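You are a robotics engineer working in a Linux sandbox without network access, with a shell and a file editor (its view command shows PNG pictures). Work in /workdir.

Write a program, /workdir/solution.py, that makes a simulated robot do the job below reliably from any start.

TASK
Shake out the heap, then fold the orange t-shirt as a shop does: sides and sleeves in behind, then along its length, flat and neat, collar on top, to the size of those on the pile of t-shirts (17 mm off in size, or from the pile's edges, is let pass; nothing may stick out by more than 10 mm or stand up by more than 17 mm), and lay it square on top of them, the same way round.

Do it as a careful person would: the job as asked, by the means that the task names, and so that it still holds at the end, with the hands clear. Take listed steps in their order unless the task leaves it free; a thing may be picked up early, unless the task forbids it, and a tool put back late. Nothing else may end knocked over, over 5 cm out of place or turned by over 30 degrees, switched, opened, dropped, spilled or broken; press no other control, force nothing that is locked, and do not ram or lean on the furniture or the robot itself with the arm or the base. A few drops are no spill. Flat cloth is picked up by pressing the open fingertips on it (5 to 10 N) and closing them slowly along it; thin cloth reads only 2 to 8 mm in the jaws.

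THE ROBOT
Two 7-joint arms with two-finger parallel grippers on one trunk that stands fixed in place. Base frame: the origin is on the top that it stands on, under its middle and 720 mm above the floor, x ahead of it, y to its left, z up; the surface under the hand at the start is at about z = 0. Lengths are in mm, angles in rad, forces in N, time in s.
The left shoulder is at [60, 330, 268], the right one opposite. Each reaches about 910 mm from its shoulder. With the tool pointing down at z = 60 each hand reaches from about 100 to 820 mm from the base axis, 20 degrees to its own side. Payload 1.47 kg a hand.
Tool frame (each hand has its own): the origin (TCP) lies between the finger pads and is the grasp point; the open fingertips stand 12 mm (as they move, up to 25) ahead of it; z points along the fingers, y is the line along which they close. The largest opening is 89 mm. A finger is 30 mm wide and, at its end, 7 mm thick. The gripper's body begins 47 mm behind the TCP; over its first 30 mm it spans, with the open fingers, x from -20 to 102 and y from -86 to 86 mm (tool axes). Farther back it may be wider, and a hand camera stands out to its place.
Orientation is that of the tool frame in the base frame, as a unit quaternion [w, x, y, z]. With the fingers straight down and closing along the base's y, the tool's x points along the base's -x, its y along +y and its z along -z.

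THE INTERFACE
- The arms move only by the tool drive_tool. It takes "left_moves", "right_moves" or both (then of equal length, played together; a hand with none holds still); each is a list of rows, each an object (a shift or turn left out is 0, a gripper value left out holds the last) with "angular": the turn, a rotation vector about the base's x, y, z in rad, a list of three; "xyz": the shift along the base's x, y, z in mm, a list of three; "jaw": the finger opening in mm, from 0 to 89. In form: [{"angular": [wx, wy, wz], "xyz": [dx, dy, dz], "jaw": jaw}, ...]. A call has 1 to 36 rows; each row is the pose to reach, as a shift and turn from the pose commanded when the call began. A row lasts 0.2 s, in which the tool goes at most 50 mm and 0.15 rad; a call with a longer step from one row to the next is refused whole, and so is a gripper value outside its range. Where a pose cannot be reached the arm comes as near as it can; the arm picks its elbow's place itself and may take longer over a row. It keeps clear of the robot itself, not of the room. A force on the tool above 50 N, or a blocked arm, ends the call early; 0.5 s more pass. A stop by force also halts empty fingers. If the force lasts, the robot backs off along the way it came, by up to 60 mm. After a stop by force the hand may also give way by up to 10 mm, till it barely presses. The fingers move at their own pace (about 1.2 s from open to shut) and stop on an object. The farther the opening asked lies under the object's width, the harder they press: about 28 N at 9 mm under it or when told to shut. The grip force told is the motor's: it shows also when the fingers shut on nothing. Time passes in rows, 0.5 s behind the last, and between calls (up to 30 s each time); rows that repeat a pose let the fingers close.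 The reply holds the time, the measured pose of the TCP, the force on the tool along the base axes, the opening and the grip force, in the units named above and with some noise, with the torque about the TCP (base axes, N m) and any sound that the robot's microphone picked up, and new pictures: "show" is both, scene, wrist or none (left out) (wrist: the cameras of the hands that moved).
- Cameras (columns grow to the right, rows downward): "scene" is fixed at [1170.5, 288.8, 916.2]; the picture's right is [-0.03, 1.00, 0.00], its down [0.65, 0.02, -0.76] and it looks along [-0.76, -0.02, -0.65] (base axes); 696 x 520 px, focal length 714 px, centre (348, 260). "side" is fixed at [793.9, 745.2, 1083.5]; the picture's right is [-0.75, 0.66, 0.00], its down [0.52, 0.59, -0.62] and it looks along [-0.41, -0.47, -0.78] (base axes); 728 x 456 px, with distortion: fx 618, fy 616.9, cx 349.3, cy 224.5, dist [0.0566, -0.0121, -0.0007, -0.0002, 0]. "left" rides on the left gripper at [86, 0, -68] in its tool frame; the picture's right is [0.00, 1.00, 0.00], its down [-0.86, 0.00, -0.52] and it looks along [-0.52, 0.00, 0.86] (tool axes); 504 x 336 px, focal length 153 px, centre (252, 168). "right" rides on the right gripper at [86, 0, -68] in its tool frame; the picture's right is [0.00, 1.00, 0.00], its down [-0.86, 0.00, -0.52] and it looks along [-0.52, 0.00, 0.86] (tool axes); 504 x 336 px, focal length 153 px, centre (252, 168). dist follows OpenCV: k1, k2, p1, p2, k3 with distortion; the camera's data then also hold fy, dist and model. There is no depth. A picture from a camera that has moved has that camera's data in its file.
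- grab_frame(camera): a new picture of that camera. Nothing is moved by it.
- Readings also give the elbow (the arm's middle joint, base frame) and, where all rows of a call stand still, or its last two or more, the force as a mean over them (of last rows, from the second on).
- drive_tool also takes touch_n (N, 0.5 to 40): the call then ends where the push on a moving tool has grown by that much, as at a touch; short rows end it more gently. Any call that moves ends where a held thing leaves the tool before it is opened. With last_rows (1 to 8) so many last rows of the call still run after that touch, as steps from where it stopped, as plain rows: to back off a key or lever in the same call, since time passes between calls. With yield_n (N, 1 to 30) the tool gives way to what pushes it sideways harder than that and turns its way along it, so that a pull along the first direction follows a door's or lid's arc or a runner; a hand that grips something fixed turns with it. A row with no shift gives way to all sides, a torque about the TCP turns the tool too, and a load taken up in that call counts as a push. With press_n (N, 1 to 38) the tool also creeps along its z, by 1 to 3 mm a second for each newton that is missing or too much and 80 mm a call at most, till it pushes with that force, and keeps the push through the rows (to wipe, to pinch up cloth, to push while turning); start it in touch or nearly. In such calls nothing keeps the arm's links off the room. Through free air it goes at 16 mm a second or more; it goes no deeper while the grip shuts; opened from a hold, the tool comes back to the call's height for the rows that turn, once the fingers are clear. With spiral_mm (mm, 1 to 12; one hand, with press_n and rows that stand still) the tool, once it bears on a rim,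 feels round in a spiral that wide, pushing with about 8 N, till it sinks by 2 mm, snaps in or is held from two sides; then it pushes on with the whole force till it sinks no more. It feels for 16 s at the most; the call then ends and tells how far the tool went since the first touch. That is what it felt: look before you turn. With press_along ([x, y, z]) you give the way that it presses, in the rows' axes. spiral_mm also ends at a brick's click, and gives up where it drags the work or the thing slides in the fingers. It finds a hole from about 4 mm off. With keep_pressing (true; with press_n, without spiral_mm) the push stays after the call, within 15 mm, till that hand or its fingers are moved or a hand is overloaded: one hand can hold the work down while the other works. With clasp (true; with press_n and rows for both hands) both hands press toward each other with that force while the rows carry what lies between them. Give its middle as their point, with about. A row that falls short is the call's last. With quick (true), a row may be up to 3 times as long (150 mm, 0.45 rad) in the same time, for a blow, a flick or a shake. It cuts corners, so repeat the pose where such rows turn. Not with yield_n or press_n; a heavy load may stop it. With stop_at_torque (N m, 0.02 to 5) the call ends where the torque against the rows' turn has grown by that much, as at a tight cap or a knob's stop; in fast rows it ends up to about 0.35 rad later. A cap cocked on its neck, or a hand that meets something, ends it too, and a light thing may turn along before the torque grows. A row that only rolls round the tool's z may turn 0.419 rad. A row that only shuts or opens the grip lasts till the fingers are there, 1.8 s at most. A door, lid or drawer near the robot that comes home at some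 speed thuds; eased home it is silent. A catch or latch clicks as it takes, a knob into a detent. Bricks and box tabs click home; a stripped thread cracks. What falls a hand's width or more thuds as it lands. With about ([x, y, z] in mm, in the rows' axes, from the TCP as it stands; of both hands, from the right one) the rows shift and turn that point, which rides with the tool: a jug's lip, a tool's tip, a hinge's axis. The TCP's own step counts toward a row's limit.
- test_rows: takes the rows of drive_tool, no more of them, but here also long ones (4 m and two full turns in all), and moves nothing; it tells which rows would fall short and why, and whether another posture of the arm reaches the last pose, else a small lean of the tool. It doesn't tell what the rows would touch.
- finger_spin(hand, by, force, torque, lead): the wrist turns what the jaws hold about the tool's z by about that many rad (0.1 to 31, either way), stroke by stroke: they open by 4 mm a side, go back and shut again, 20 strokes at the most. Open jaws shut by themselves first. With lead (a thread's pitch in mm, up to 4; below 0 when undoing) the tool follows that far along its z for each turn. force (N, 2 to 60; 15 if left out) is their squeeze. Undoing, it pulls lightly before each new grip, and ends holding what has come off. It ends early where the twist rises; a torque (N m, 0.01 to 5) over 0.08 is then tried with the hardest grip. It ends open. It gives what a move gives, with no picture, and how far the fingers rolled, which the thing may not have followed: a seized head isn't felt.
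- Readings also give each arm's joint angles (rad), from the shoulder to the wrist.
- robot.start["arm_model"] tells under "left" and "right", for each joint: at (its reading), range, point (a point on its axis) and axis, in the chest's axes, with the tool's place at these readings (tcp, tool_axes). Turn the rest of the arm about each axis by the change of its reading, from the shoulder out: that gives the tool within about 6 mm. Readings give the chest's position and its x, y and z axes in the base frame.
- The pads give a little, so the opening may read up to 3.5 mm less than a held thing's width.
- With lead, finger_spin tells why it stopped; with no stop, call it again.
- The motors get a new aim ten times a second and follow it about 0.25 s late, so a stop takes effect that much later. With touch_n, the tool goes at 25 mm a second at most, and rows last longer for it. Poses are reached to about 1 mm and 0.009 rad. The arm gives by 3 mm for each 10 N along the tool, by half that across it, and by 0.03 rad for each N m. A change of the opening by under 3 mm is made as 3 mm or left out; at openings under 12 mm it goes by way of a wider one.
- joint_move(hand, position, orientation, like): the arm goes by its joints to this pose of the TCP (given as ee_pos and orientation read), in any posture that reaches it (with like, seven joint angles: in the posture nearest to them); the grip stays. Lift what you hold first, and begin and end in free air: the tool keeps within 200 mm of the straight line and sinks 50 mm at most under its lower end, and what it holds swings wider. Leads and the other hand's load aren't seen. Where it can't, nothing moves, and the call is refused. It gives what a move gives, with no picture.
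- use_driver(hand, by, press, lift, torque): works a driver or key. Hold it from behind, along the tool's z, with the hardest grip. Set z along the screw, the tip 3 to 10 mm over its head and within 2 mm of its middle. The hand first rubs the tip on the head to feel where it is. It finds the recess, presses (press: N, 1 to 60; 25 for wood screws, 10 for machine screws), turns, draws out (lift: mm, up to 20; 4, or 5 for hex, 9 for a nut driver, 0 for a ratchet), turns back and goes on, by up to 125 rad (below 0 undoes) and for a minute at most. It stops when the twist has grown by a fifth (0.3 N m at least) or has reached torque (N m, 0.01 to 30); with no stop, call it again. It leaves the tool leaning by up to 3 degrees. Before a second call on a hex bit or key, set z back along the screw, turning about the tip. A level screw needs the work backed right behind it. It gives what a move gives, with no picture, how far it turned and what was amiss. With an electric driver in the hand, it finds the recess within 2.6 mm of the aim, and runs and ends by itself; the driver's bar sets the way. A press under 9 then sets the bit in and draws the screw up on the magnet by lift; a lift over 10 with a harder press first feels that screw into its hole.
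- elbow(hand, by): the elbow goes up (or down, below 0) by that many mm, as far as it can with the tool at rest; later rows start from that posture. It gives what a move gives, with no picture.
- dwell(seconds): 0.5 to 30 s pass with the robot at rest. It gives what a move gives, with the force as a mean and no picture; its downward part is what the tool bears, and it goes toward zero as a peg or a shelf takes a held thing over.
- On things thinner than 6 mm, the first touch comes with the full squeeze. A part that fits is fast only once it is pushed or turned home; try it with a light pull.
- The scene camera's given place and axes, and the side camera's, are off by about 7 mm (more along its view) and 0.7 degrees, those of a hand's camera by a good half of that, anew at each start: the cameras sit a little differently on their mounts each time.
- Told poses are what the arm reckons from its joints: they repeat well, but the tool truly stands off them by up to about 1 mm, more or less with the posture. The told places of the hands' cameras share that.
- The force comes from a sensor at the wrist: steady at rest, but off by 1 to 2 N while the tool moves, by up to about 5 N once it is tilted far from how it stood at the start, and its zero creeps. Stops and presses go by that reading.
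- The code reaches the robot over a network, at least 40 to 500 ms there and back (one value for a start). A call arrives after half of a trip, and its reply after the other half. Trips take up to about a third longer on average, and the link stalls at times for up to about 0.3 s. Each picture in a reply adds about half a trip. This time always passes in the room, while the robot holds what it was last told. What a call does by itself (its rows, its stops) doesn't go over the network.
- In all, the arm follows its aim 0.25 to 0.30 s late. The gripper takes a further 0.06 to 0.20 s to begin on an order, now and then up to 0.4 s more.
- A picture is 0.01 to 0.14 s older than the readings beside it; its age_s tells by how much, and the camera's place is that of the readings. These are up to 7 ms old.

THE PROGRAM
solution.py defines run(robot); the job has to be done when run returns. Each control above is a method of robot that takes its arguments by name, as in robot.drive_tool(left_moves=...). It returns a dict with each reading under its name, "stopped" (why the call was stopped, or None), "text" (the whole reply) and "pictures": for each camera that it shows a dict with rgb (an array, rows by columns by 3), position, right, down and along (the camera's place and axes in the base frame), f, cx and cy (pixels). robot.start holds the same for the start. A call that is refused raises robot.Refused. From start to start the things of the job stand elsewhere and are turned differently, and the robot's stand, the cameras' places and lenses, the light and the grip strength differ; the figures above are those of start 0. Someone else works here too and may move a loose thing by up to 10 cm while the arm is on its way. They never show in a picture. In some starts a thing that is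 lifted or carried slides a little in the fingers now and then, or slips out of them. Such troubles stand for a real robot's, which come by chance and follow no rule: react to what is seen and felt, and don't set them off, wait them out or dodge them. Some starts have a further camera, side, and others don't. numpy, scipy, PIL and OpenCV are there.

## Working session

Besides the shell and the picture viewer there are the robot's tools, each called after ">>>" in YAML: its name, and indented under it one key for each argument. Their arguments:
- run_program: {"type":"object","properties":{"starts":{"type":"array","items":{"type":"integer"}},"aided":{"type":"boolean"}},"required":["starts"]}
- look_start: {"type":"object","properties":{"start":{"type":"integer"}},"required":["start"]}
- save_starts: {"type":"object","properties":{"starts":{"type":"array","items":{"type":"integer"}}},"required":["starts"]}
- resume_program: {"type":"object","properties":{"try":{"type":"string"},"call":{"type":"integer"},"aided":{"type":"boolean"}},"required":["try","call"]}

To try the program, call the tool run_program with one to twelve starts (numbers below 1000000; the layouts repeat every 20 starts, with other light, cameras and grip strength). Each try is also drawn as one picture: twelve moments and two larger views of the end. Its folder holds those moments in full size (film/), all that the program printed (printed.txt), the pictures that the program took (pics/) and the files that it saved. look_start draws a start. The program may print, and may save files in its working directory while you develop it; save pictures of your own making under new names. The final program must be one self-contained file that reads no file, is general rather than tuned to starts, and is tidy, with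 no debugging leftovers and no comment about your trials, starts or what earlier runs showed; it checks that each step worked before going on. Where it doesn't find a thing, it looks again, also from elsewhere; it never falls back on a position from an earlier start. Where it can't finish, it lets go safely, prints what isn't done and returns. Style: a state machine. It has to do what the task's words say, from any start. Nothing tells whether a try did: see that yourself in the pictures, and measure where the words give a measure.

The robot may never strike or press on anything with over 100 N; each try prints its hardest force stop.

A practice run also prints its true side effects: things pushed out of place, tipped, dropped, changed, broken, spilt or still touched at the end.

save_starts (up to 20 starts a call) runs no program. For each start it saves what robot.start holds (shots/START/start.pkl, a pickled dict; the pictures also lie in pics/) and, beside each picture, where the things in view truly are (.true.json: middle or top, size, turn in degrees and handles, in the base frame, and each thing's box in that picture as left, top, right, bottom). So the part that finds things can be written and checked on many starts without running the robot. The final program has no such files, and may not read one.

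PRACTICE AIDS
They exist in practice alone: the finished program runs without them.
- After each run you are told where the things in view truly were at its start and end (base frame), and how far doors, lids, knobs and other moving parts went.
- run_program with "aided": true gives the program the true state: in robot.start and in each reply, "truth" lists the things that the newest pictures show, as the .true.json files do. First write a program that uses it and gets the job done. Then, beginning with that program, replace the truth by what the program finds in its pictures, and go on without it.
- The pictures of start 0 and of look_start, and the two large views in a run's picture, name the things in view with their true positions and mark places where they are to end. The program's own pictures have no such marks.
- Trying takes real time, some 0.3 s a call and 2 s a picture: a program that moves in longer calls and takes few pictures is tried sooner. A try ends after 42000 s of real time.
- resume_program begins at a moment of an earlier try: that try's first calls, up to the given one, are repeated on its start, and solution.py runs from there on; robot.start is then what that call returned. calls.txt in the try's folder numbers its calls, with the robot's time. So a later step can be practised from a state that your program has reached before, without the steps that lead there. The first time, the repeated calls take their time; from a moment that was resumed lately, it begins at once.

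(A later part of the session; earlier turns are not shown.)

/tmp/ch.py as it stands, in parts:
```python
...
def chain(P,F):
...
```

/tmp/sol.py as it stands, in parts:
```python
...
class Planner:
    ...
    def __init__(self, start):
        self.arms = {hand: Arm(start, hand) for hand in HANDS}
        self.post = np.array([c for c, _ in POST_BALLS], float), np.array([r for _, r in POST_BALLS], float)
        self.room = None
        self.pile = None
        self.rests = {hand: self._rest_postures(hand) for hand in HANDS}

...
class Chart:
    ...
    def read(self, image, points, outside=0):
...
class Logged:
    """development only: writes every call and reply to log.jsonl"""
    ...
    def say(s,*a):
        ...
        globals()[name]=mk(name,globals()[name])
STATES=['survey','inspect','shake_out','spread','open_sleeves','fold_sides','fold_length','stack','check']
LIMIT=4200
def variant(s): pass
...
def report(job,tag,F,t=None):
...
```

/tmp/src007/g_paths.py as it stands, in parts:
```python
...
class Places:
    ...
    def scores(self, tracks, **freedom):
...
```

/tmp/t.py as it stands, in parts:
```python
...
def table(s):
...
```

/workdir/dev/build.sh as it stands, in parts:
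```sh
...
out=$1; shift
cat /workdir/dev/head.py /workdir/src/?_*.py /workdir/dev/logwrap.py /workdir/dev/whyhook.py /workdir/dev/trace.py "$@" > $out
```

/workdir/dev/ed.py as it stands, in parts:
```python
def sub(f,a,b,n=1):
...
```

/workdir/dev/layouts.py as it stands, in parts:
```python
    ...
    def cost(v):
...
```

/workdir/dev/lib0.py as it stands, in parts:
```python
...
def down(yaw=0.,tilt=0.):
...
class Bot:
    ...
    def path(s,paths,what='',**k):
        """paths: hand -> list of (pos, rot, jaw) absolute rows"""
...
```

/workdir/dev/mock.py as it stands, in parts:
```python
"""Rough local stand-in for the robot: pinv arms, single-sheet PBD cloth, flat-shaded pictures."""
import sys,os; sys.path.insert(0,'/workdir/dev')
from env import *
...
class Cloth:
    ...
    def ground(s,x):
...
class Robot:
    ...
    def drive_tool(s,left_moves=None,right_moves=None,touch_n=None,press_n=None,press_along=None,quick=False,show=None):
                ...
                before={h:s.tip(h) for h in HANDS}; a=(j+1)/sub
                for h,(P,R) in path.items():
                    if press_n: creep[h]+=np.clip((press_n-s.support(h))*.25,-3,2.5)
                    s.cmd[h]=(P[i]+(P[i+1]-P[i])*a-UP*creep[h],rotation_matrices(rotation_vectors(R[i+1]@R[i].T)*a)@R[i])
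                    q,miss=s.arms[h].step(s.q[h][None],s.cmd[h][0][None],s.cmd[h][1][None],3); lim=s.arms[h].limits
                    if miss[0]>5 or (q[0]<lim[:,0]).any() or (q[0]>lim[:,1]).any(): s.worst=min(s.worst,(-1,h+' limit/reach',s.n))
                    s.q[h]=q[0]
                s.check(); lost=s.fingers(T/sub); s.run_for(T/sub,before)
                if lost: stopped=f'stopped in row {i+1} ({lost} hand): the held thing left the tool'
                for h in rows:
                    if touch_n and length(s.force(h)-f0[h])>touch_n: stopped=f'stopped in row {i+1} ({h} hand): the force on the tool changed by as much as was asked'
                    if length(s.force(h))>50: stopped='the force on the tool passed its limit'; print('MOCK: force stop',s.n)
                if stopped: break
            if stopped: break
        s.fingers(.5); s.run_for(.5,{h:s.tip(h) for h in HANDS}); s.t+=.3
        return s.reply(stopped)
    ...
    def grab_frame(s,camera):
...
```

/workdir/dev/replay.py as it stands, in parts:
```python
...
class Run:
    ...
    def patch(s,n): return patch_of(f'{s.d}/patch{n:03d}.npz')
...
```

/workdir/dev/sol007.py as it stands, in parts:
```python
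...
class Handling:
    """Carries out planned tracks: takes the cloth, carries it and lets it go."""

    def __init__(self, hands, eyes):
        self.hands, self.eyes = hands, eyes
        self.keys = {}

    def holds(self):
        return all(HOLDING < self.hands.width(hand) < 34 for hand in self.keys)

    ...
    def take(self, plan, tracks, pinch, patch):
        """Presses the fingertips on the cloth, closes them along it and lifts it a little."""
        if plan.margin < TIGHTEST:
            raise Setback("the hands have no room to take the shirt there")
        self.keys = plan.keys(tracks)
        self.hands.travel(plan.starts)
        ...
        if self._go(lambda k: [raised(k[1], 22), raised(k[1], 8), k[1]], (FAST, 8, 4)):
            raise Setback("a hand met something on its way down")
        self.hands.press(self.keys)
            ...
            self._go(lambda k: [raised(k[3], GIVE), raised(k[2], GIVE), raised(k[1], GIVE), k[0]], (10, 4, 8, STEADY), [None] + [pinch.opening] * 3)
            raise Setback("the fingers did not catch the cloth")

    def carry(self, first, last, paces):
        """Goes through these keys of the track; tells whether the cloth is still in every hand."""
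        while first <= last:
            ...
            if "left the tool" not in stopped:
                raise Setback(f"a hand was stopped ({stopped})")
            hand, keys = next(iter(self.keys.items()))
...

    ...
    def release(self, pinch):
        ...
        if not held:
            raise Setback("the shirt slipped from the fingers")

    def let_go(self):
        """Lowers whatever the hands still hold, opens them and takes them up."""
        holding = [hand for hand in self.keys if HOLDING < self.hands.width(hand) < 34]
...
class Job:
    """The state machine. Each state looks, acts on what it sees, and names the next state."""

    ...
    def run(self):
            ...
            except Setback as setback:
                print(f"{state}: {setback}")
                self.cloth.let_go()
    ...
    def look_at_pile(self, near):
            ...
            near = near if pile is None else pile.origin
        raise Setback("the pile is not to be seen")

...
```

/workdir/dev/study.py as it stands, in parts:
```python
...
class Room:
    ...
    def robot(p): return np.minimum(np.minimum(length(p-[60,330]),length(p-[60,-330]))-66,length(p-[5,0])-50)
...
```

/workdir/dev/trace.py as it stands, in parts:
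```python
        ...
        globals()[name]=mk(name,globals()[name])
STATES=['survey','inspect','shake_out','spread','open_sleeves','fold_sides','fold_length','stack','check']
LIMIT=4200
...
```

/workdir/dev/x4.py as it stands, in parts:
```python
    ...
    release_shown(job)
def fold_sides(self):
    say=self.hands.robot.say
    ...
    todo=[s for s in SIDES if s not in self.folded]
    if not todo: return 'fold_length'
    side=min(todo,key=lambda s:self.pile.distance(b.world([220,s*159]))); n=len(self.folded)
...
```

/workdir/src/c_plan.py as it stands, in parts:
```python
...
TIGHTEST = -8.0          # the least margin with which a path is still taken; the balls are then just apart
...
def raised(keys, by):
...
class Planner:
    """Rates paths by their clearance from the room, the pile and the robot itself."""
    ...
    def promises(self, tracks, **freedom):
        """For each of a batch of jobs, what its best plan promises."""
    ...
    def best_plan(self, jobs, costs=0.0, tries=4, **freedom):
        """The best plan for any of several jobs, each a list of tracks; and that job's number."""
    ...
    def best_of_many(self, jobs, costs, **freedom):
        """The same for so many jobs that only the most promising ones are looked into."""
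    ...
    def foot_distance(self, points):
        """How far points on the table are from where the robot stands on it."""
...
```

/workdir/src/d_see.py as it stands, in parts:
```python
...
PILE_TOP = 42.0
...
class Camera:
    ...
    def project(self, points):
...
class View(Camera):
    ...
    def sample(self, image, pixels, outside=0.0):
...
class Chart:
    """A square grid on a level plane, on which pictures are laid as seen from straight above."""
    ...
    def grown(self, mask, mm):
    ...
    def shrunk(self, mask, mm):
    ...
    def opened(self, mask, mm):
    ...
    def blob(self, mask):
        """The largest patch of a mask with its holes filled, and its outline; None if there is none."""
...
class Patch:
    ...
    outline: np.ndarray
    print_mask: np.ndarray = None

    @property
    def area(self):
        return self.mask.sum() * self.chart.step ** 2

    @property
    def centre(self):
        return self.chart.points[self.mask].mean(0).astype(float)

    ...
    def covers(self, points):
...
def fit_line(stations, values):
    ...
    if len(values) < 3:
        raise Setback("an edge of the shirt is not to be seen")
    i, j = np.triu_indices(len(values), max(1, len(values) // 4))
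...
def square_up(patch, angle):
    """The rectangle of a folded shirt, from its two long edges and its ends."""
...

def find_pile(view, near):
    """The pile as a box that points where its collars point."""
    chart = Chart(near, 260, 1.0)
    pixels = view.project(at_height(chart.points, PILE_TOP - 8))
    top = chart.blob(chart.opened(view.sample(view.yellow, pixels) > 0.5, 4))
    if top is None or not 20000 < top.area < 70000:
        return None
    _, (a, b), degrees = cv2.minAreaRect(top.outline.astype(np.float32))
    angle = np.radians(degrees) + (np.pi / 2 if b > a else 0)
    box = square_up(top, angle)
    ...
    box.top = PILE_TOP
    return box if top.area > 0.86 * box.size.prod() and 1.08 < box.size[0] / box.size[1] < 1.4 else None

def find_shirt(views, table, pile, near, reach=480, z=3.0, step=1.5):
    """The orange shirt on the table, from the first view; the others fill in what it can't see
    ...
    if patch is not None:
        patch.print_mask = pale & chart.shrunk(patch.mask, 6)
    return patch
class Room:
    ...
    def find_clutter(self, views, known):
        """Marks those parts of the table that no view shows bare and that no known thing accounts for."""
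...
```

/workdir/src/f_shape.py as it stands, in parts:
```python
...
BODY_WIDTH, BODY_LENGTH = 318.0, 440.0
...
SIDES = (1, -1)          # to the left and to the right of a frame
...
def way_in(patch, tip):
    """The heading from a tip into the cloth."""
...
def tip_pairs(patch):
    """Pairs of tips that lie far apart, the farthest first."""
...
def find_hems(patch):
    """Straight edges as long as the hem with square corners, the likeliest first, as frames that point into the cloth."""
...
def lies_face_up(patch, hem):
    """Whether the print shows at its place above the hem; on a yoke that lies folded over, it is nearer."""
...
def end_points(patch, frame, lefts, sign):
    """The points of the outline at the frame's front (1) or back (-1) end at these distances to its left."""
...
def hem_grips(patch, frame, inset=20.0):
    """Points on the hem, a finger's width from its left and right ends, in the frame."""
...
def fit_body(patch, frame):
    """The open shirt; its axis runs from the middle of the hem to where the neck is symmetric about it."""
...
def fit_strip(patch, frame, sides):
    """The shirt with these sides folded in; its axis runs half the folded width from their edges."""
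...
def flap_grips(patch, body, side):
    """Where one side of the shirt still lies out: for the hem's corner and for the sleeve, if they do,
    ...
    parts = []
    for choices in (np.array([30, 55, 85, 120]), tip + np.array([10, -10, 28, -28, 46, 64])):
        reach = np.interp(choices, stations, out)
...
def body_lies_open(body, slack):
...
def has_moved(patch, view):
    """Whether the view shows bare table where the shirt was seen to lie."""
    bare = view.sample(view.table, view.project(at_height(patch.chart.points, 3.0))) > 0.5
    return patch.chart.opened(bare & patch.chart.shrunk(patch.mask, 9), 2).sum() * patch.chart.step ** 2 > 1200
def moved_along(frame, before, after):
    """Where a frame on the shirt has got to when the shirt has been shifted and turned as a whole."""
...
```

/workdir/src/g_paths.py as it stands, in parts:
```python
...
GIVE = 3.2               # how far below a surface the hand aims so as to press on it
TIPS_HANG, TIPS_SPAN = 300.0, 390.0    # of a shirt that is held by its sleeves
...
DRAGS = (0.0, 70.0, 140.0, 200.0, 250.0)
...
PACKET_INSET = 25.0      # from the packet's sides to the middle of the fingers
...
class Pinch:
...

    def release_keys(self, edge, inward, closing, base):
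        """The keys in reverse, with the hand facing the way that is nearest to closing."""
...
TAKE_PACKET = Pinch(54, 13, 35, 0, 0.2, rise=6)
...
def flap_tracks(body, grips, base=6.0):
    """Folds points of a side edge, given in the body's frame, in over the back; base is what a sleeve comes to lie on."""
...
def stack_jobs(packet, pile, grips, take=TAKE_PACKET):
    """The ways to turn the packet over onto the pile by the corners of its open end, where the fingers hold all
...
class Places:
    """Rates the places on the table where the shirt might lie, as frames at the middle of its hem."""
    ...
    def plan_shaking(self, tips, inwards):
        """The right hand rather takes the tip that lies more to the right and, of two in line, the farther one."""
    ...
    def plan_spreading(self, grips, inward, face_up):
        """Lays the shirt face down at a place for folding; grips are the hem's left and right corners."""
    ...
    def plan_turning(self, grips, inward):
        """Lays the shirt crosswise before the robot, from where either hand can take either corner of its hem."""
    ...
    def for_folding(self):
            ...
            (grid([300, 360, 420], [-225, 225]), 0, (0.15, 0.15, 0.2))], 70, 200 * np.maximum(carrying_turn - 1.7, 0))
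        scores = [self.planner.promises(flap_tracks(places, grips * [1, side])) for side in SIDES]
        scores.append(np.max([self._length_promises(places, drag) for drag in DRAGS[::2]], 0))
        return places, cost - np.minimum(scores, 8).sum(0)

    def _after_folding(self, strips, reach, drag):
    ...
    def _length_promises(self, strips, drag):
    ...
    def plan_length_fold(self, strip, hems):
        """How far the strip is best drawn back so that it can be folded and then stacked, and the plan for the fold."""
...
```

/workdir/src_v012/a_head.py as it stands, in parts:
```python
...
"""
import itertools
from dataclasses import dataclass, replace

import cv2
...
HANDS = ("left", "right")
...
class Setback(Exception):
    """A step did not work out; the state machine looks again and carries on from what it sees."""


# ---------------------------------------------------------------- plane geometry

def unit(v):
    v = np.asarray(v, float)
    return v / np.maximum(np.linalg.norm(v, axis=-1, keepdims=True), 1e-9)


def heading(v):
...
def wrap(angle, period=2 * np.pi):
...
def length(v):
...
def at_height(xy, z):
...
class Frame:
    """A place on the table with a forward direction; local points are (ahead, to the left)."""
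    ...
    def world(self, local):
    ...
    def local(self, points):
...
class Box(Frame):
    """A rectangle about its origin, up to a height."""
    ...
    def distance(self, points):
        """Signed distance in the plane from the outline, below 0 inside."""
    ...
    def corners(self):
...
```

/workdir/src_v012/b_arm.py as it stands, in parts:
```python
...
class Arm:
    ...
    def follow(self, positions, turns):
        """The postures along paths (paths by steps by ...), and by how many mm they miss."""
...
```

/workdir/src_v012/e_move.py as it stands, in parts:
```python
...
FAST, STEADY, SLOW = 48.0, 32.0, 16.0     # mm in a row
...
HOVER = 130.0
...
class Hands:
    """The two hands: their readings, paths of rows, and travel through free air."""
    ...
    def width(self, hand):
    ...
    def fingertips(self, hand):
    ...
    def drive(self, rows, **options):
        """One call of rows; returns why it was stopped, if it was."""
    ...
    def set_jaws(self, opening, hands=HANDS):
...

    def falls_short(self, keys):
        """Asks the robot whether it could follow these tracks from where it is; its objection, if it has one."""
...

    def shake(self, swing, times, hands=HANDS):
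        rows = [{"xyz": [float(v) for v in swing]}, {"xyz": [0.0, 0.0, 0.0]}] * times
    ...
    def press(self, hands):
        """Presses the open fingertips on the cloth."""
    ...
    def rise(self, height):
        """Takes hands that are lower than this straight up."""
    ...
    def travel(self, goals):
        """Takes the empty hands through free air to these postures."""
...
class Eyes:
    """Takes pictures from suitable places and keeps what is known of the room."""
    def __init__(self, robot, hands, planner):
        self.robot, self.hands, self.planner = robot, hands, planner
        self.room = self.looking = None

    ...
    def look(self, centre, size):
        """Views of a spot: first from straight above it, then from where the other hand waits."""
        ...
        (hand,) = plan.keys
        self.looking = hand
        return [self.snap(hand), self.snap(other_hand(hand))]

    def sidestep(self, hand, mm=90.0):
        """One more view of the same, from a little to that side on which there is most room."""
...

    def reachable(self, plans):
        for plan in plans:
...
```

```bash
cd /workdir; cat > src/h_job.py <<'EOF'

# ---------------------------------------------------------------- handling cloth

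HOLDING = 0.6            # the least opening that means cloth in the jaws
ALL_LAYERS = 4.5         # the least opening that means all layers of the folded shirt
LET_PASS, STICKING_OUT = 17.0, 10.0
PILE_RIM = 12.0          # by how much the pile is longer and wider than the face of its top shirt
MOST_SETBACKS, MOST_SHAKES, MOST_SPREADS, MOST_FLAPS = 9, 4, 5, 6


class Handling:
    """Carries out planned tracks: takes the cloth, carries it and lets it go."""

    def __init__(self, hands, eyes):
        self.hands, self.eyes = hands, eyes
        self.keys = {}

    def holds(self, least=HOLDING):
        return all(least < self.hands.width(hand) < 34 for hand in self.keys)

    def _go(self, pick, paces, **options):
        return self.hands.follow({hand: np.array(pick(keys)) for hand, keys in self.keys.items()}, paces, **options)

    def take(self, plan, things, least=HOLDING):
        """Makes sure that the things still lie as seen, presses the fingertips on the cloth, closes them along it
        and lifts it a little."""
        if plan.margin < TIGHTEST:
            raise Setback("the hands have no room to take the shirt there")
        self.hands.travel(plan.starts)
        if any(has_moved(thing, view) for view in map(self.eyes.snap, plan.keys) for thing in things):
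            raise Moved("the shirt or the pile has been moved")
        self.keys = {hand: keys.copy() for hand, keys in plan.keys.items()}
        if self._go(lambda k: [raised(k[1], 22), raised(k[1], 8), k[1]], (STEADY, 8, 4)):
            raise Setback("a hand met something on its way down")
        self.hands.press(self.keys)
        for hand, keys in self.keys.items():
            keys[1:4, 2] += self.hands.fingertips(hand)[2] - keys[1, 2]

        def closing(k):
            steps = np.linspace(k[2], k[3], 5)
            steps[1:4, 7] = np.maximum(steps[1:4, 7], 13)
            return [*steps, k[3], k[3], raised(k[3], 4), raised(k[3], 22)]

        if self._go(closing, 10, touch_n=22):
            self._go(lambda k: [raised(k[3], 5)] * 4 + [raised(k[3], 22)], 10)
        if not self.holds(least):
            self._go(lambda k: [raised(k[3], GIVE), raised(k[2], GIVE), raised(k[1], GIVE), k[0]], (10, 4, 8, STEADY))
            raise Setback("the fingers did not catch the cloth")

    def carry(self, first, last, paces):
        """Goes through these keys of the track; tells whether the cloth is still in every hand."""
        while first <= last:
            stopped = self._go(lambda k: k[first:last + 1], np.atleast_1d(paces)[first - last - 1:])
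            if not stopped:
                break
            if "left the tool" not in stopped:
                raise Setback(f"a hand was stopped ({stopped})")
            hand, keys = next(iter(self.keys.items()))
            here, legs = self.hands.fingertips(hand), keys[first - 1:last + 1, :3]
            first += int(np.argmin(length(legs[:-1] - here) + length(legs[1:] - here) - length(np.diff(legs, axis=0))))
        return self.holds()

    def _set_span(self, span):
        """Sets how far the hands are apart from the top of their tracks on."""
        left, right = (self.keys[hand][5:, :2] for hand in HANDS)
        apart = unit(left - right) * (span - length(left - right))[:, None] / 2
        left += apart
        right -= apart

    def shake_and_lay(self, span, times):
        """Lifts the shirt, draws the hands apart till it is all but taut, shakes it and lays it down."""
        self._set_span(span)
        if self.carry(4, 5, FAST):
            self._set_span(420.0)
            self._go(lambda k: [k[5]], 5, touch_n=3)
            self._set_span(length(self.hands.fingertips("left") - self.hands.fingertips("right")) - 10)
            self._go(lambda k: [k[5]], STEADY)
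            self.hands.shake([0, 0, -100], times)
        self.carry(6, 7, (FAST, STEADY))
        self.release()

    def fold_over(self):
        self.carry(4, 6, min(STEADY, max(length(keys[6, :2] - keys[4, :2]) for keys in self.keys.values()) / 9 + 1))
        self.release()

    def release(self):
        held = self.holds()
        self._go(lambda k: [k[-3], k[-3], k[-2], raised(k[-2], 30), k[-1]], (3, FAST, 12, 15, FAST))
        self.keys = {}
        if not held:
            raise Setback("the shirt slipped from the fingers")

    def let_go(self):
        """Lowers whatever the hands still hold, opens them and takes them up."""
        holding = [hand for hand in self.keys if HOLDING < self.hands.width(hand) < 20]
        self.keys = {}
        if holding:
            drops = {hand: max(self.hands.fingertips(hand)[2] - PILE_TOP - 30, 0) for hand in holding}
            shares = np.linspace(0, 1, int(max(drops.values()) / FAST) + 2)[1:]
            self.hands.drive({hand: [{"xyz": [0.0, 0.0, -float(drop * share)]} for share in shares] for hand, drop in drops.items()})
            self.hands.set_jaws(50, holding)
        self.hands.rise(HOVER + 30)


# ---------------------------------------------------------------- the job

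class Job:
    """The state machine. Each state looks, acts on what it sees, and names the next state."""

    # where it goes on after a setback in a state, if not with that state; and what is then still to be done
    RESUME = {"shake_out": "inspect", "spread": "inspect", "fold_length": "fold_sides"}
    UNDONE = {"fold_sides": "folded or laid on the pile", "fold_length": "folded along its length or laid on the pile",
              "stack": "laid on the pile", "check": "seen to lie square on the pile"}

    def __init__(self, robot):
        self.planner = Planner(robot.start)
        self.hands = Hands(robot, self.planner)
        self.eyes = Eyes(robot, self.hands, self.planner)
        self.cloth = Handling(self.hands, self.eyes)
        self.places = Places(self.planner)
        self.pile = self.pile_top = self.shirt = None    # as last seen
        self.spot = None                                 # where the shirt was laid since: middle and size
        self.hem = self.body = self.laid = None
        self.interrupted = None
        self.shakes = self.spreads = self.flaps = self.stackings = 0

    def run(self):
        state, setbacks = "survey", 0
        while state != "done":
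            try:
                state = getattr(self, state)()
            except Setback as setback:
                print(f"{state}: {setback}")
                setbacks += 1
                self.planner.doubt += 5
                with suppress(Setback):
                    self.cloth.let_go()
                if isinstance(setback, DeadEnd) or setbacks >= MOST_SETBACKS:
                    print("Not done: the shirt is not " + self.UNDONE.get(state, "spread out, folded or laid on the pile") + ".")
                    break
                state = self.RESUME.get(state, state)
                if isinstance(setback, Moved):
                    state, self.interrupted = "find_again", state
        with suppress(Setback):
            self.hands.travel({hand: self.planner.rests[hand][0] for hand in HANDS})

    # -------- looking

    def look_at_pile(self, near):
        """Looks from straight above, and again, from elsewhere, if the pile is not where it was expected."""
        for size in (240, 300, 400):
            top, pile = find_pile(self.eyes.look(near, size)[0], near)
            if pile is not None and length(pile.origin - near) < 40:
                self.pile, self.pile_top = pile, top
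                self.planner.pile = Box(pile.origin, pile.angle, pile.size + 20, PILE_TOP)
                return
            near = near if top is None else top.centre
        raise Setback("the pile is not to be seen")

    def look_at_shirt(self, z=3.0):
        """Looks from straight above, and again, from elsewhere, if the shirt is not where it was expected."""
        for _ in range(3):
            centre, size = self.spot or self.shirt.spot
            self.spot = None
            shirt = find_shirt(self.eyes.look(centre, size), self.eyes.room.table, self.pile, centre, z=z)
            self.shirt = shirt or self.look_all_round(self.eyes.survey())
            if shirt is not None and length(shirt.outline - centre).max() < 0.75 * size + 60:
                break
        return self.shirt

    def look_all_round(self, views):
        """Finds the shirt, and what else lies on the table, in the views of a survey."""
        room = self.eyes.room
        shirt = find_shirt(views, room.table, self.pile, room.table.origin, 750, step=3.0)
        if shirt is None:
            raise Setback("the shirt is not to be seen")
        points = room.chart.points
        room.find_clutter(views, room.chart.grown(shirt.covers(points), 50) | (self.pile.distance(points) < 50)
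                          | (self.planner.foot_distance(points) < 50))
        return shirt

    def take(self, plan, least=HOLDING):
        self.cloth.take(plan, (self.shirt, self.pile_top), least)

    # -------- states

    def survey(self):
        views = self.eyes.survey()
        self.look_at_pile(locate_pile(views, self.eyes.room.table))
        self.shirt = self.look_all_round(views)
        return "inspect"

    def find_again(self):
        before, pile = self.shirt, self.pile
        self.look_at_pile(pile.origin)
        if length(self.pile.origin - pile.origin) > 15:
            self.places = Places(self.planner)
        if self.body is not None:
            self.body = moved_along(self.body, before, self.look_at_shirt())
        return self.interrupted

    def inspect(self):
        """Decides whether the shirt is still a heap, shows its hem, or lies open and face down, ready to be folded."""
        shirt = self.look_at_shirt()
        hems, laid, self.laid, self.body = find_hems(shirt), self.laid, None, None
        if laid is not None:
            hems = [hem for hem in hems if abs(wrap(hem.angle - laid.angle)) < 0.4] or [laid]
        if not hems or not self.shakes:
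            return "shake_out"
        self.hem = hems[0]
        if laid is None or lies_face_up(shirt, self.hem):
            return "spread"
        body = fit_body(shirt, self.hem)
        if not body_lies_open(body, 0.03 + 0.025 * self.spreads):
            return "spread"
        self.body, self.flaps = body, 0
        return "fold_sides"

    def shake_out(self):
        if self.shakes >= MOST_SHAKES:
            raise DeadEnd("the heap does not come open")
        tips = tip_pairs(self.shirt)[0]
        place, plan = self.places.plan_shaking(tips, np.array([way_in(self.shirt, tip) for tip in tips]))
        self.take(plan)
        self.spot = place.world([TIPS_HANG / 2, 0]), 450
        self.shakes += 1
        self.cloth.shake_and_lay(max(length(tips[0] - tips[1]) - 56, 290), 3)
        return "inspect"

    def spread(self):
        """Takes the shirt up by its hem and lays it face down; by way of a crosswise lay if it can't be done at once."""
        if self.spreads >= MOST_SPREADS:
            raise DeadEnd("the shirt does not come to lie flat")
        grips = self.hem.world(hem_grips(self.shirt, self.hem))
        place, plan = self.places.plan_spreading(grips, self.hem.angle, lies_face_up(self.shirt, self.hem))
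        at_once = plan.margin >= TIGHTEST
        if not at_once:
            place, plan = self.places.plan_turning(grips, self.hem.angle)
        self.take(plan)
        self.spot = place.world([BODY_LENGTH / 2, 0]), 480
        self.spreads += 1
        self.cloth.shake_and_lay(length(grips[0] - grips[1]) - 10, 2)
        self.laid = place if at_once else None
        return "inspect"

    def fold_sides(self):
        """Folds in whatever still lies out at a side, that next to the pile first."""
        if self.flaps:
            self.look_at_shirt(z=5.0)
            folded = [side for side in SIDES if not flap_grips(self.shirt, self.body, side)]
            if folded:
                self.body = fit_strip(self.shirt, self.body, folded)
        out = [side for side in SIDES if flap_grips(self.shirt, self.body, side)]
        if not out:
            return "fold_length" if self.body.reach > 0.7 * BODY_LENGTH else "stack"
        if self.flaps >= MOST_FLAPS:
            raise DeadEnd("a side does not stay folded")
        side = min(out, key=lambda side: self.pile.distance(self.body.world([BODY_LENGTH / 2, side * BODY_WIDTH / 2])))
        plan = self.places.plan_side_fold(self.body, flap_grips(self.shirt, self.body, side), 18 - 6 * len(out))
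        if plan.margin < TIGHTEST and len(out) == 2:
            return "inspect"
        self.flaps += 1
        self.take(plan)
        self.spot = self.body.world([BODY_LENGTH / 2, 0]), 440
        self.cloth.fold_over()
        return "fold_sides"

    def fold_length(self):
        strip = self.body
        drag, plan = self.places.plan_length_fold(strip, hem_grips(self.shirt, strip, 24))
        self.take(plan)
        self.spot = strip.world([0.75 * strip.reach - drag, 0]), 240
        self.cloth.fold_over()
        return "stack"

    def stack(self):
        """Turns the packet over onto the pile; the pinch reaches the deeper the shorter the hem has fallen."""
        self.look_at_pile(self.pile.origin)
        packet = square_up(self.look_at_shirt(z=10.0), self.body.angle)
        grips = end_points(self.shirt, packet, np.array(SIDES) * (packet.size[1] / 2 - PACKET_INSET), 1)
        pinch = TAKE_PACKET.deeper(np.clip(2 * packet.size[0] - self.body.reach - 20, 0, 20) + 6 * min(self.stackings, 2))
        plan = self.planner.best_plan(stack_jobs(packet, self.pile, grips, pinch), orders=[HANDS])[0]
        self.stackings += 1
        self.take(plan, ALL_LAYERS if self.stackings < 3 else HOLDING)
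        self.spot = self.pile.origin, 240
        self.cloth.carry(4, 8, (STEADY, STEADY, STEADY, 22, 22))
        with suppress(Setback):
            self.cloth.release()
        return "check"

    def check(self):
        shirt = self.look_at_shirt(z=PILE_TOP + 15)
        pile, packet = replace(self.pile, size=self.pile.size + PILE_RIM), square_up(shirt, self.pile.angle)
        off = np.abs(np.abs(pile.local(packet.corners())) - pile.size / 2).max()
        faults = {f"it lies {off:.0f} mm off the pile's edges": off > LET_PASS,
                  "its size is not that of the others": np.abs(packet.size - pile.size).max() > LET_PASS,
                  "a part of it sticks out": packet.distance(shirt.outline).max() > STICKING_OUT,
                  "its front is not on top": shirt.print_area < 800}
        found = [fault for fault, present in faults.items() if present]
        print("Not done well: the shirt is folded, but " + ", and ".join(found) + "." if found else "The shirt lies folded on the pile.")
        return "done"


def run(robot):
    Job(robot).run()
EOF
cat > /tmp/e1.py <<'EOF'
import sys; sys.path.insert(0,'/workdir/dev')
from ed import sub
sub('a_head.py','import itertools\n','import itertools\nfrom contextlib import suppress\n')
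sub('a_head.py','''carries on from what it sees."""
''','''carries on from what it sees."""


class Moved(Setback):
    """Something no longer lies where it was seen."""


class DeadEnd(Setback):
    """A step has been tried as often as makes sense."""
''')
sub('d_see.py','''    print_mask: np.ndarray = None

''','''    print_mask: np.ndarray = None
    z: float = 0.0

    @property
    def spot(self):
        low, high = self.outline.min(0), self.outline.max(0)
        return (low + high) / 2, (high - low).max()

''')
sub('d_see.py','''def find_pile(view, near):
    """The pile as a box that points where its collars point."""
''','''def locate_pile(views, table):
    """Roughly where the pile's yellow top shirt lies."""
    chart = Chart(table.origin, 750, 5.0)
    yellow = sum(view.sample(view.yellow, view.project(at_height(chart.points, PILE_TOP))) for view in views)
    top = chart.blob(chart.opened((yellow > 1.5) & (table.distance(chart.points) < 0), 25))
    if top is None:
        raise Setback("the pile is not to be seen")
    return top.centre


def find_pile(view, near):
    """The face of the pile's top shirt, and the pile as a box that points where its collars point; None for what is not seen."""
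''')
sub('d_see.py','''    if top is None or not 20000 < top.area < 70000:
        return None
''','''    if top is None or not 20000 < top.area < 70000:
        return top, None
    top.z = PILE_TOP - 8
''')
sub('d_see.py','''    return box if top.area > 0.86''','''    return top, box if top.area > 0.86''')
sub('d_see.py','''        patch.print_mask = pale & chart.shrunk(patch.mask, 6)''','''        patch.print_mask, patch.z = pale & chart.shrunk(patch.mask, 6), z''')
sub('f_shape.py','''where the shirt was seen to lie."""
    bare = view.sample(view.table, view.project(at_height(patch.chart.points, 3.0))) > 0.5''','''where a thing was seen to lie."""
    bare = view.sample(view.table, view.project(at_height(patch.chart.points, patch.z))) > 0.5''')
sub('f_shape.py','[10, -10, 28, -28, 46, 64]','[10, -10, 28, -28, 46, -46, 64]')
sub('g_paths.py','''    def release_keys(self''','''    def deeper(self, by):
        return replace(self, opening=self.opening + by, start=self.start + by / 2, depth=self.depth + by)

    def release_keys(self''')
sub('g_paths.py','''        scores = [self.planner.promises(flap_tracks(places, grips * [1, side])) for side in SIDES]
        scores.append(np.max([self._length_promises(places, drag) for drag in DRAGS[::2]], 0))
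        return places, cost - np.minimum(scores, 8).sum(0)
''','''        cost -= np.minimum(np.max([self._length_promises(places, drag) for drag in DRAGS[::2]], 0), 8)
        few = np.argsort(cost - sum(np.minimum(self.planner.promises(flap_tracks(places, grips * [1, side])), 8) for side in SIDES))[:12]
        others = [np.array(pair) for pair in itertools.product((grips[0], [100, half]), (grips[1], [285, 195], [355, 195]))]
        for i, side in itertools.product(few, SIDES):
            jobs = [flap_tracks(Frame(places.origin[i], places.angle[i]), pair * [1, side]) for pair in others]
            cost[i] -= np.clip(self.planner.best_plan(jobs, [0, 10, 10, 10, 20, 20], tries=2)[0].score, -70, 5)
        return Frame(places.origin[few], places.angle[few]), cost[few]

    def plan_side_fold(self, body, parts, base):
        """The plan for folding in the parts of one side, each given by its possible grips: all at once or else one of them."""
        parts = [[(grip, cost + 2 * max(self.planner.room.table.distance(body.world(grip)) + 25, 0)) for grip, cost in part]
                 for part in parts]
        for choices in (list(itertools.product(*parts)), [(choice,) for part in parts for choice in part]):
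            jobs = [flap_tracks(body, [grip for grip, _ in choice], base) for choice in choices]
            for keys in itertools.chain(*jobs):
                keys[:5, 2] += PILE_TOP * (self.planner.pile.distance(keys[3, :2]) < -35)
            plan = self.planner.best_of_many(jobs, np.array([sum(cost for _, cost in choice) for choice in choices]))[0]
            if plan.margin >= TIGHTEST:
                break
        return plan
''')
EOF
python3 /tmp/e1.py; cat dev/pt.py dev/env.py; sed -n 1,60p dev/mock.py
```

```text
import sys; sys.path.insert(0,'/workdir/dev')
from env import *; exec(source('abcdefg'))
def patch_of(f):
    o=np.load(f)['outline']; ch=Chart(o.mean(0),480,1.5); m=cv2.fillPoly(np.zeros(ch.points.shape[:2],'u1'),[np.round((o-ch.corner)/1.5).astype('i4')],1)
    p=ch.blob(m); p.print_mask=m*0>0; return p
def looks_truth(d):
    t=None; state=''
    for l in open(d+'/log.jsonl'):
        e=json.loads(l)
        if e['call']!='say':
            for x in e['r'].get('truth') or []:
                if x['name'].startswith('orange'): t=x
        elif e['text'].startswith('STATE'): state=e['text'].split()[1]
        elif e['text'].startswith('LOOK'): yield e['n'],state,patch_of(f"{d}/patch{e['n']:03d}.npz"),t
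import sys,json,pickle,time,glob; sys.path.insert(0,'/workdir/dev')
import numpy as np
LAY={int(k):v for k,v in json.load(open('/workdir/dev/layouts.json')).items()}
def source(parts='abc'):
    return ''.join(open(f).read() for f in sorted(glob.glob('/workdir/src/?_*.py')) if f.split('/')[-1][0] in parts)
"""Rough local stand-in for the robot: pinv arms, single-sheet PBD cloth, flat-shaded pictures."""
import sys,os; sys.path.insert(0,'/workdir/dev')
from env import *
exec(source('abc'))
from scipy.spatial import cKDTree
from geo import project
H=10.6; TH=6.5
def shirt_mesh():
    A,B=np.meshgrid(np.arange(0,42)*H,np.arange(-23,24)*H,indexing='ij'); b=abs(B)
    top=440-np.where(b<50,10*(1-(b/50)**2),(b-50)*.45)
    inside=(A<=top+3)&((b<160)|((A>285-(b-160)*.35)&(b<240-(440-A-80).clip(0)*.35)))
    idx=-np.ones(A.shape,int); idx[inside]=np.arange(inside.sum()); uv=np.stack([A[inside],B[inside]],1)
    def pairs(di,dj):
        I,J=np.nonzero(inside); ok=(I+di<A.shape[0])&(J+dj<A.shape[1])&(J+dj>=0); I,J=I[ok],J[ok]; ok=inside[I+di,J+dj]; I,J=I[ok],J[ok]
        par=((I//di) if di else (J//dj))%2
        return [(idx[I,J][par==k],idx[I+di,J+dj][par==k]) for k in(0,1)]
    cons=[(a,b_,k) for d,k in(((1,0),1),((0,1),1),((1,1),.6),((1,-1),.6),((2,0),.02),((0,2),.02)) for a,b_ in pairs(*d)]
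    q=np.stack([idx[:-1,:-1],idx[1:,:-1],idx[1:,1:],idx[:-1,1:]],-1).reshape(-1,4)
    return uv,cons,q[(q>=0).all(1)]
class Cloth:
    def __init__(s,world):
        s.w=world; s.uv,c,s.quads=shirt_mesh(); s.cons=[(a,b,k*.5,length(s.uv[a]-s.uv[b])) for a,b,k in c]
        s.x=at_height(s.uv,2.); s.v=np.zeros_like(s.x); s.grips={}; s.calm=0; s.n=0; s.tension={}
    def ground(s,x):
        g=np.where(s.w.table.distance(x)<0,0.,-720.); return np.where(s.w.pile.distance(x)<0,42.,g)
    def step(s,dt,tips):
        if s.calm>60 and not s.grips: return
        x0=s.x; x=x0+(s.v*(1-2.5*dt)+[0,0,-9810*dt])*dt
        if s.n%5==0:
            p=cKDTree(x).query_pairs(TH+7,output_type='ndarray'); s.pairs=p[length(s.uv[p[:,0]]-s.uv[p[:,1]])>H*1.6]
            s.g=s.ground(x0)
        s.n+=1
        for h,(ids,off,dist,c0) in s.grips.items():
            d=x-tips[h]; r=length(d); m=r>dist+2; x[m]-=d[m]*((r[m]-dist[m]-2)/r[m])[:,None]; x[ids]=tips[h]+off
        for a,b,k,l in s.cons:
            d=x[b]-x[a]; r=np.sqrt(np.einsum('ij,ij->i',d,d))+1e-6; d*=(k*(1-l/r))[:,None]; x[a]+=d; x[b]-=d
        a,b=s.pairs.T; d=x[b]-x[a]; low=(np.maximum(x[a,2],x[b,2])-s.g[a]<32)
        dz=d[:,2]; dxy=np.hypot(d[:,0],d[:,1]); r=np.hypot(dxy,dz)+1e-6
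        sg=np.sign((x0[b,2]-x0[a,2]))
        pen=np.where(low,np.where(dxy<8,4.5-dz*sg,0),TH+1.5-r); m=pen>0
        if m.any():
            a,b,d,pen,low,sg,r=a[m],b[m],d[m],pen[m],low[m],sg[m],r[m]; n=np.where(low[:,None],sg[:,None]*UP,d/r[:,None]); pen=np.minimum(pen,1.)
            rel=(x[b]-x0[b])-(x[a]-x0[a]); rel-=n*(rel*n).sum(1)[:,None]; rel*=np.minimum(1,.6*pen/(length(rel)+1e-9))[:,None]
            c=(n*pen[:,None]-rel)*.5; cnt=np.maximum(np.bincount(a,minlength=len(x))+np.bincount(b,minlength=len(x)),1)
            for k in range(3): x[:,k]+=(np.bincount(b,c[:,k],len(x))-np.bincount(a,c[:,k],len(x)))/cnt
        pen=s.g+2-x[:,2]; m=(pen>0)&(pen<12); t=x[m,:2]-x0[m,:2]; x[m,:2]-=t*np.minimum(1,.9*pen[m]/(length(t)+1e-9))[:,None]; x[m,2]+=np.minimum(pen[m],1.5)
        m=pen>=12; x[m,:2]=x0[m,:2]; m&=s.g>1; x[m,2]=np.maximum(x[m,2],2)
        if s.n%2==0:
            for c,r in(((60,330),55),((60,-330),55),((0,0),45)):
                d=x[:,:2]-c; q=length(d); m=(q<r)&(x[:,2]<(300 if r>50 else 90)); x[m,:2]=c+d[m]*(r/q[m])[:,None]
        for h,(ids,off,dist,c0) in s.grips.items(): x[ids]=tips[h]+off
        s.v=np.clip((x-x0)/dt,-3000,3000); s.x=x; s.calm=s.calm+(1 if np.percentile(abs(s.v),98)<25 else .3) if not s.grips else 0
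    def grip(s,h,tip,R,opening):
        loc=(s.x-tip)@R; m=(abs(loc[:,0])<15)&(abs(loc[:,1])<max(opening/2-4,10))&(abs(s.x[:,2]-tip[2])<28)
        if not m.any(): return 0
        ids=np.flatnonzero(m); D=length(s.uv[ids][:,None]-s.uv[ids][None]); keep=[]
        for i in np.argsort(length(loc[ids,:2])):
            if all(D[i,k]>35 for k in keep): keep.append(i)
        ids=ids[keep]; off=(s.x[ids]-tip)*[1,1,0]+(s.x[ids,2:]-s.x[ids,2].min())*UP*.5
        s.grips[h]=(ids,off,(length(s.uv[:,None]-s.uv[ids][None])+length(off)).min(1),tip); s.calm=0
```

```bash
cd /workdir; cat > /tmp/e2.py <<'EOF'
import sys,re; sys.path.insert(0,'/workdir/dev')
from ed import sub
s=open('/workdir/src/e_move.py').read()
a=s.index('    def falls_short'); b=s.index('    def shake(')
fs=s[a:b]; s=s[:a]+s[b:]
a=s.index('    def sidestep'); b=s.index('    def reachable')
ss=s[a:b]; s=s[:a]+s[b:]
s=s.replace('self.room = self.looking = None','self.room = None').replace('        self.looking = hand\n','')
open('/workdir/src/e_move.py','w').write(s)
import textwrap
open('/workdir/dev/xtra.py','w').write(textwrap.dedent(fs)+textwrap.dedent(ss)+'Hands.falls_short=falls_short; Eyes.sidestep=sidestep\n')
sub('h_job.py','''        shirt = self.look_at_shirt(z=PILE_TOP + 15)
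''','''        shirt = self.look_at_shirt(z=PILE_TOP + 15)
        if self.pile.distance(shirt.centre) > 0 and shirt.print_area < 800 and self.stackings < 3:
            return "stack"
''')
sub('h_job.py','''        if plan.margin < TIGHTEST and len(out) == 2:
            return "inspect"''','''        if plan.margin < TIGHTEST and len(out) == 2:
            self.planner.doubt += 10
            return "inspect"''')
sub('/workdir/dev/trace.py',"STATES=['survey','inspect','shake_out','spread','open_sleeves','fold_sides','fold_length','stack','check']\nLIMIT=4200","STATES=['survey','find_again','inspect','shake_out','spread','fold_sides','fold_length','stack','check']\nLIMIT=9000")
EOF
python3 /tmp/e2.py
cat > dev/x5.py <<'EOF'
# diagnostics only: more pictures, truth in the log
SHOW={'on':None}
_drive=Hands.drive
def _d(s,rows,**o):
    if SHOW['on'] and not o.get('press_n'): o['show']=SHOW['on']
    return _drive(s,rows,**o)
Hands.drive=_d
_snap=Eyes.snap; SNAPS=[]
def _s(s,hand): SNAPS.append(hand); return _snap(s,hand)
Eyes.snap=_s
_take=Handling.take
def _t(s,plan,*a):
    try: _take(s,plan,*a)
    finally: s.hands.robot.say('JAWS',[s.hands.width(h) for h in plan.keys])
    for h in s.keys: s.hands.robot.grab_frame(camera=h)
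Handling.take=_t
def _shown(name,cls,what):
    f=getattr(cls,name)
    def g(s,*a):
        old=SHOW['on']; SHOW['on']=old or what
        try: return f(s,*a)
        finally: SHOW['on']=old
    setattr(cls,name,g)
_shown('fold_over',Handling,'wrist')
_carry=Handling.carry
def _c(s,first,last,paces):
    if last!=8: return _carry(s,first,last,paces)
    SHOW['on']='both'
    try: return _carry(s,first,last,paces)
    finally: SHOW['on']=None
Handling.carry=_c
_rel=Handling.release
def _r(s): s.hands.robot.say('RELEASE jaws',[s.hands.width(h) for h in s.keys]); return _rel(s)
Handling.release=_r
_look=Job.look_at_shirt
def _l(s,*a,**k):
    p=_look(s,*a,**k); z=k.get('z',3); hand=SNAPS[-2]; s.hands.robot._hand=hand
    t=getattr(s.hands.robot,'_truth',None)
    if t:
        F=s.pile if z>40 else s.body or s.laid
        if F is not None: report(s,f'z{z:.0f}',F,t)
    return p
Job.look_at_shirt=_l
_w=Logged._w
def _w2(s,name,k,r):
    for t in r.get('truth') or []:
        if t['name'].startswith('orange'): s._truth=t
    _w(s,name,k,r)
Logged._w=_w2; Logged._truth=None
_sq=square_up
_stack_jobs=stack_jobs
_check=Job.check
def _ch(s):
    r=_check(s); s.eyes.sidestep(s.hands.robot._hand); return r
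Job.check=_ch
_plf=Places.plan_length_fold
def _p(s,*a):
    r=_plf(s,*a); print('drag',r[0]); return r
Places.plan_length_fold=_p
EOF
cat > /tmp/relax2.py <<'EOF'
_pp=Places.plan_spreading; _ps=Places.plan_shaking; _last={}
def _a(s,*a): r=_ps(s,*a); _last['p']=r[0]; _last['k']=.75; return r
def _b(s,*a): r=_pp(s,*a); _last['p']=r[0]; _last['k']=1; return r
Places.plan_shaking=_a; Places.plan_spreading=_b
def _tele(f):
    def g(s,*a):
        try: return f(s,*a)
        finally:
            c=s.hands.robot._r.cloth; p=_last['p']; x=p.world(c.uv*[_last['k'],-1]); c.x=at_height(x,np.maximum(c.ground(at_height(x,0)),0)+2); c.v*=0; c.calm=99
    return g
Job.shake_out=_tele(Job.shake_out); Job.spread=_tele(Job.spread)
lies_face_up=lambda p,h:False
EOF
dev/build.sh /tmp/sol.py dev/xlib.py dev/xtra.py dev/x5.py /tmp/relax2.py; tail -30 dev/mock.py; (timeout 900 python3 dev/mock.py /tmp/sol.py 51 > /tmp/mock.out 2>&1 &) ; grep -n "def body_lies_open" -A3 src_v012/f_shape.py; python3 dev/says.py 'runs/01[12]_*' | grep -E "==|fit_body" | cut -c1-150
```

```text
        for z,col,sh in((5,(120,120,122),4),(18,(120,120,122),4),(26,(200,180,70),0),(36,(215,195,75),0)): poly(at_height(s.w.pile.world(out+[sh,-sh]),z),col)
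        x=s.cloth.x; Q=s.cloth.quads; uv,z=project(c,x); n=unit(np.cross(x[Q[:,2]]-x[Q[:,0]],x[Q[:,3]]-x[Q[:,1]])); mid=x[Q].mean(1); front=(n*(o-mid)).sum(1)>0
        r=length(s.cloth.uv[Q].mean(1)-[285,0]); col=np.where((front&(r<42))[:,None],[250,232,150],[205,103,66])*(.6+.4*abs(n[:,2:]))
        ok=(z[Q]>25).all(1)&~((mid[:,2]<-8)&(s.w.table.distance(o[:2]+(mid[:,:2]-o[:2])*(o[2]/(o[2]-mid[:,2]))[:,None])<0)); pts=(np.clip(uv[Q],-9e3,9e3)*S*8-4).astype(np.int32)
        items=[(mid[i,2],0,pts[i],col[i].tolist()) for i in np.flatnonzero(ok)]
        for hd in HANDS:
            A=s.arms[hd]; p,R=s.fk(hd); B=[(b,r,(235,235,238)) for b,r,l in zip(A.balls(s.q[hd]),A.radii,A.ball_link) if l<(6 if hd==cam else 7)]
            if hd!=cam: B+=[(p+R@[0,0,-90],50,(235,235,238))]
            B+=[(p+R@[a,g*(s.jaw[hd]/2+5),zz],6,(35,33,32)) for g in(1,-1) for a in(-9,0,9) for zz in np.arange(-50,20-13*(s.jaw[hd]/89)**2,7)]
            for b,r,k in B:
                u,zz=project(c,b)
                if zz>r*1.3 and abs(u).max()<3000: items.append((b[2],1,(tuple((u*S).astype(int).tolist()),int(S*r*c['f']/zz)),k))
        for b,r in POST_BALLS:
            u,zz=project(c,np.array(b,float))
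            if zz>r*1.5 and abs(u).max()<3000: items.append((b[2],1,(tuple((u*S).astype(int).tolist()),int(S*r*.9*c['f']/zz)),(70,72,80)))
        for _,kind,g,k in sorted(items,key=lambda t:t[0]):
            if kind: cv2.circle(im,g[0],g[1],k,-1)
            else: cv2.fillConvexPoly(im,g,k,shift=3)
        im=cv2.GaussianBlur(cv2.resize(im,(w,h),interpolation=cv2.INTER_AREA).astype('f'),(0,0),.6)*s.cast+s.rng.normal(size=(h,w,3))*2.5; im=im.clip(0,255).astype('u1')
        told={k:(v.tolist() if hasattr(v,'tolist') else v) for k,v in told.items()}; f=f'{s.out}/pics/{s.n:03d}_{cam}'; cv2.imwrite(f+'.png',im[:,:,::-1]); json.dump(told,open(f+'.json','w'))
        return dict(told,rgb=im)
if __name__=='__main__':
    import traceback
    prog=open(sys.argv[1]).read(); opts=dict(a.split('=') for a in sys.argv[2:] if '=' in a)
    for n in [int(a) for a in sys.argv[2:] if '=' not in a]:
        out=f'/workdir/mock/m_start{n}'; r=Robot(n,out,opts.get('state','heap'),float(opts.get('slip',0))); os.chdir(out); g={'__name__':'solution'}; t=time.time(); print('=== start',n,flush=True)
        import types; m=types.ModuleType('solution'); sys.modules['solution']=m
        try: exec(compile(prog,'solution.py','exec'),m.__dict__); m.run(r)
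        except Exception: traceback.print_exc()
        loc=r.w.pile.local(r.cloth.x); print(f'=== {n}: t={r.t:.0f} active={r.active:.0f} real={time.time()-t:.0f} worst={r.worst} on pile: {np.round(loc.min(0))} {np.round(loc.max(0))} neck {np.round(r.w.pile.local(r.truth()[0]["neck"]))}',flush=True)
131:def body_lies_open(body):
132-    return abs(body.width / BODY_WIDTH - 1) < 0.12 and abs(body.reach / BODY_LENGTH - 1) < 0.06
133-
134-
== runs/011_start102
  66 fit_body {'origin': [383.5,60.8],'angle': -89.7,'width': 317,'reach': 426.4}
  105 fit_body {'origin': [382.9,57.9],'angle': -89.3,'width': 319,'reach': 430.8}
== runs/011_start107
  66 fit_body {'origin': [340,149.1],'angle': 279.1,'width': 306,'reach': 445.4}
  104 fit_body {'origin': [334.2,134.1],'angle': 288.2,'width': 305,'reach': 421.4}
== runs/011_start25
  66 fit_body {'origin': [546.5,23.7],'angle': 176.5,'width': 323,'reach': 434.4}
  103 fit_body {'origin': [537,23.7],'angle': 177.5,'width': 318,'reach': 430.4}
  139 fit_body {'origin': [526.1,33.7],'angle': 173.7,'width': 314,'reach': 397.0}
== runs/011_start33
  69 fit_body {'origin': [544.6,-109.6],'angle': 139.9,'width': 319,'reach': 441.8}
  106 fit_body {'origin': [532.3,-113.8],'angle': 137.2,'width': 318,'reach': 386.4}
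  127 fit_body {'origin': [543.6,-92.7],'angle': 140.4,'width': 318,'reach': 443.0}
== runs/011_start48
  66 fit_body {'origin': [550.4,-61.8],'angle': 143.7,'width': 325,'reach': 428.0}
  103 fit_body {'origin': [558.3,-40.2],'angle': 155.3,'width': 321,'reach': 418.0}
  140 fit_body {'origin': [554.3,-34.8],'angle': 159.1,'width': 326,'reach': 412.8}
== runs/011_start49
  66 fit_body {'origin': [561.6,-107.2],'angle': 147,'width': 322,'reach': 428.0}
  98 fit_body {'origin': [554.6,-103.5],'angle': 147,'width': 323,'reach': 422.0}
== runs/011_start51
  66 fit_body {'origin': [536.5,-43.5],'angle': 152.8,'width': 324,'reach': 423.4}
  102 fit_body {'origin': [531.5,-30.9],'angle': 154.5,'width': 324,'reach': 425.0}
  139 fit_body {'origin': [530.2,-9],'angle': 157.6,'width': 324,'reach': 418.0}
== runs/011_start55
  68 fit_body {'origin': [579.6,-60.8],'angle': 157.3,'width': 327,'reach': 441.0}
  105 fit_body {'origin': [570.1,-49.2],'angle': 158.3,'width': 327,'reach': 431.8}
  142 fit_body {'origin': [559.9,-36.7],'angle': 160.1,'width': 327,'reach': 430.0}
== runs/011_start62
== runs/011_start67
  66 fit_body {'origin': [336.2,143.9],'angle': -82.9,'width': 322,'reach': 445.0}
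  104 fit_body {'origin': [332.4,130.2],'angle': -82.2,'width': 321,'reach': 437.4}
== runs/011_start82
== runs/011_start87
  66 fit_body {'origin': [327.9,146.4],'angle': -78.5,'width': 312,'reach': 447.8}
  104 fit_body {'origin': [332.1,139.1],'angle': -86.5,'width': 317,'reach': 407.0}
== runs/012_start25
  66 fit_body {'origin': [509,48.9],'angle': -171.3,'width': 323,'reach': 425.4}
== runs/012_start26
  67 fit_body {'origin': [501.5,-57.3],'angle': 150,'width': 322,'reach': 432.4}
== runs/012_start30
  67 fit_body {'origin': [517.9,-9.2],'angle': 169.1,'width': 320,'reach': 429.0}
== runs/012_start33
== runs/012_start39
  65 fit_body {'origin': [537.6,-10.6],'angle': 170,'width': 322,'reach': 427.4}
== runs/012_start48
  67 fit_body {'origin': [484.6,59.1],'angle': 171.2,'width': 327,'reach': 430.2}
== runs/012_start49
  66 fit_body {'origin': [513.1,25.3],'angle': 161.3,'width': 323,'reach': 434.8}
== runs/012_start51
  65 fit_body {'origin': [497.5,34.1],'angle': 165.1,'width': 326,'reach': 429.4}
== runs/012_start55
  68 fit_body {'origin': [506.9,73.4],'angle': -179,'width': 323,'reach': 431.0}
== runs/012_start62
  66 fit_body {'origin': [389.9,58.7],'angle': -89.1,'width': 324,'reach': 431.4}
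== runs/012_start67
  66 fit_body {'origin': [112.8,-240.1],'angle': 26.6,'width': 324,'reach': 433.4}
== runs/012_start87
  66 fit_body {'origin': [331.9,145],'angle': -75.6,'width': 317,'reach': 448.4}
```

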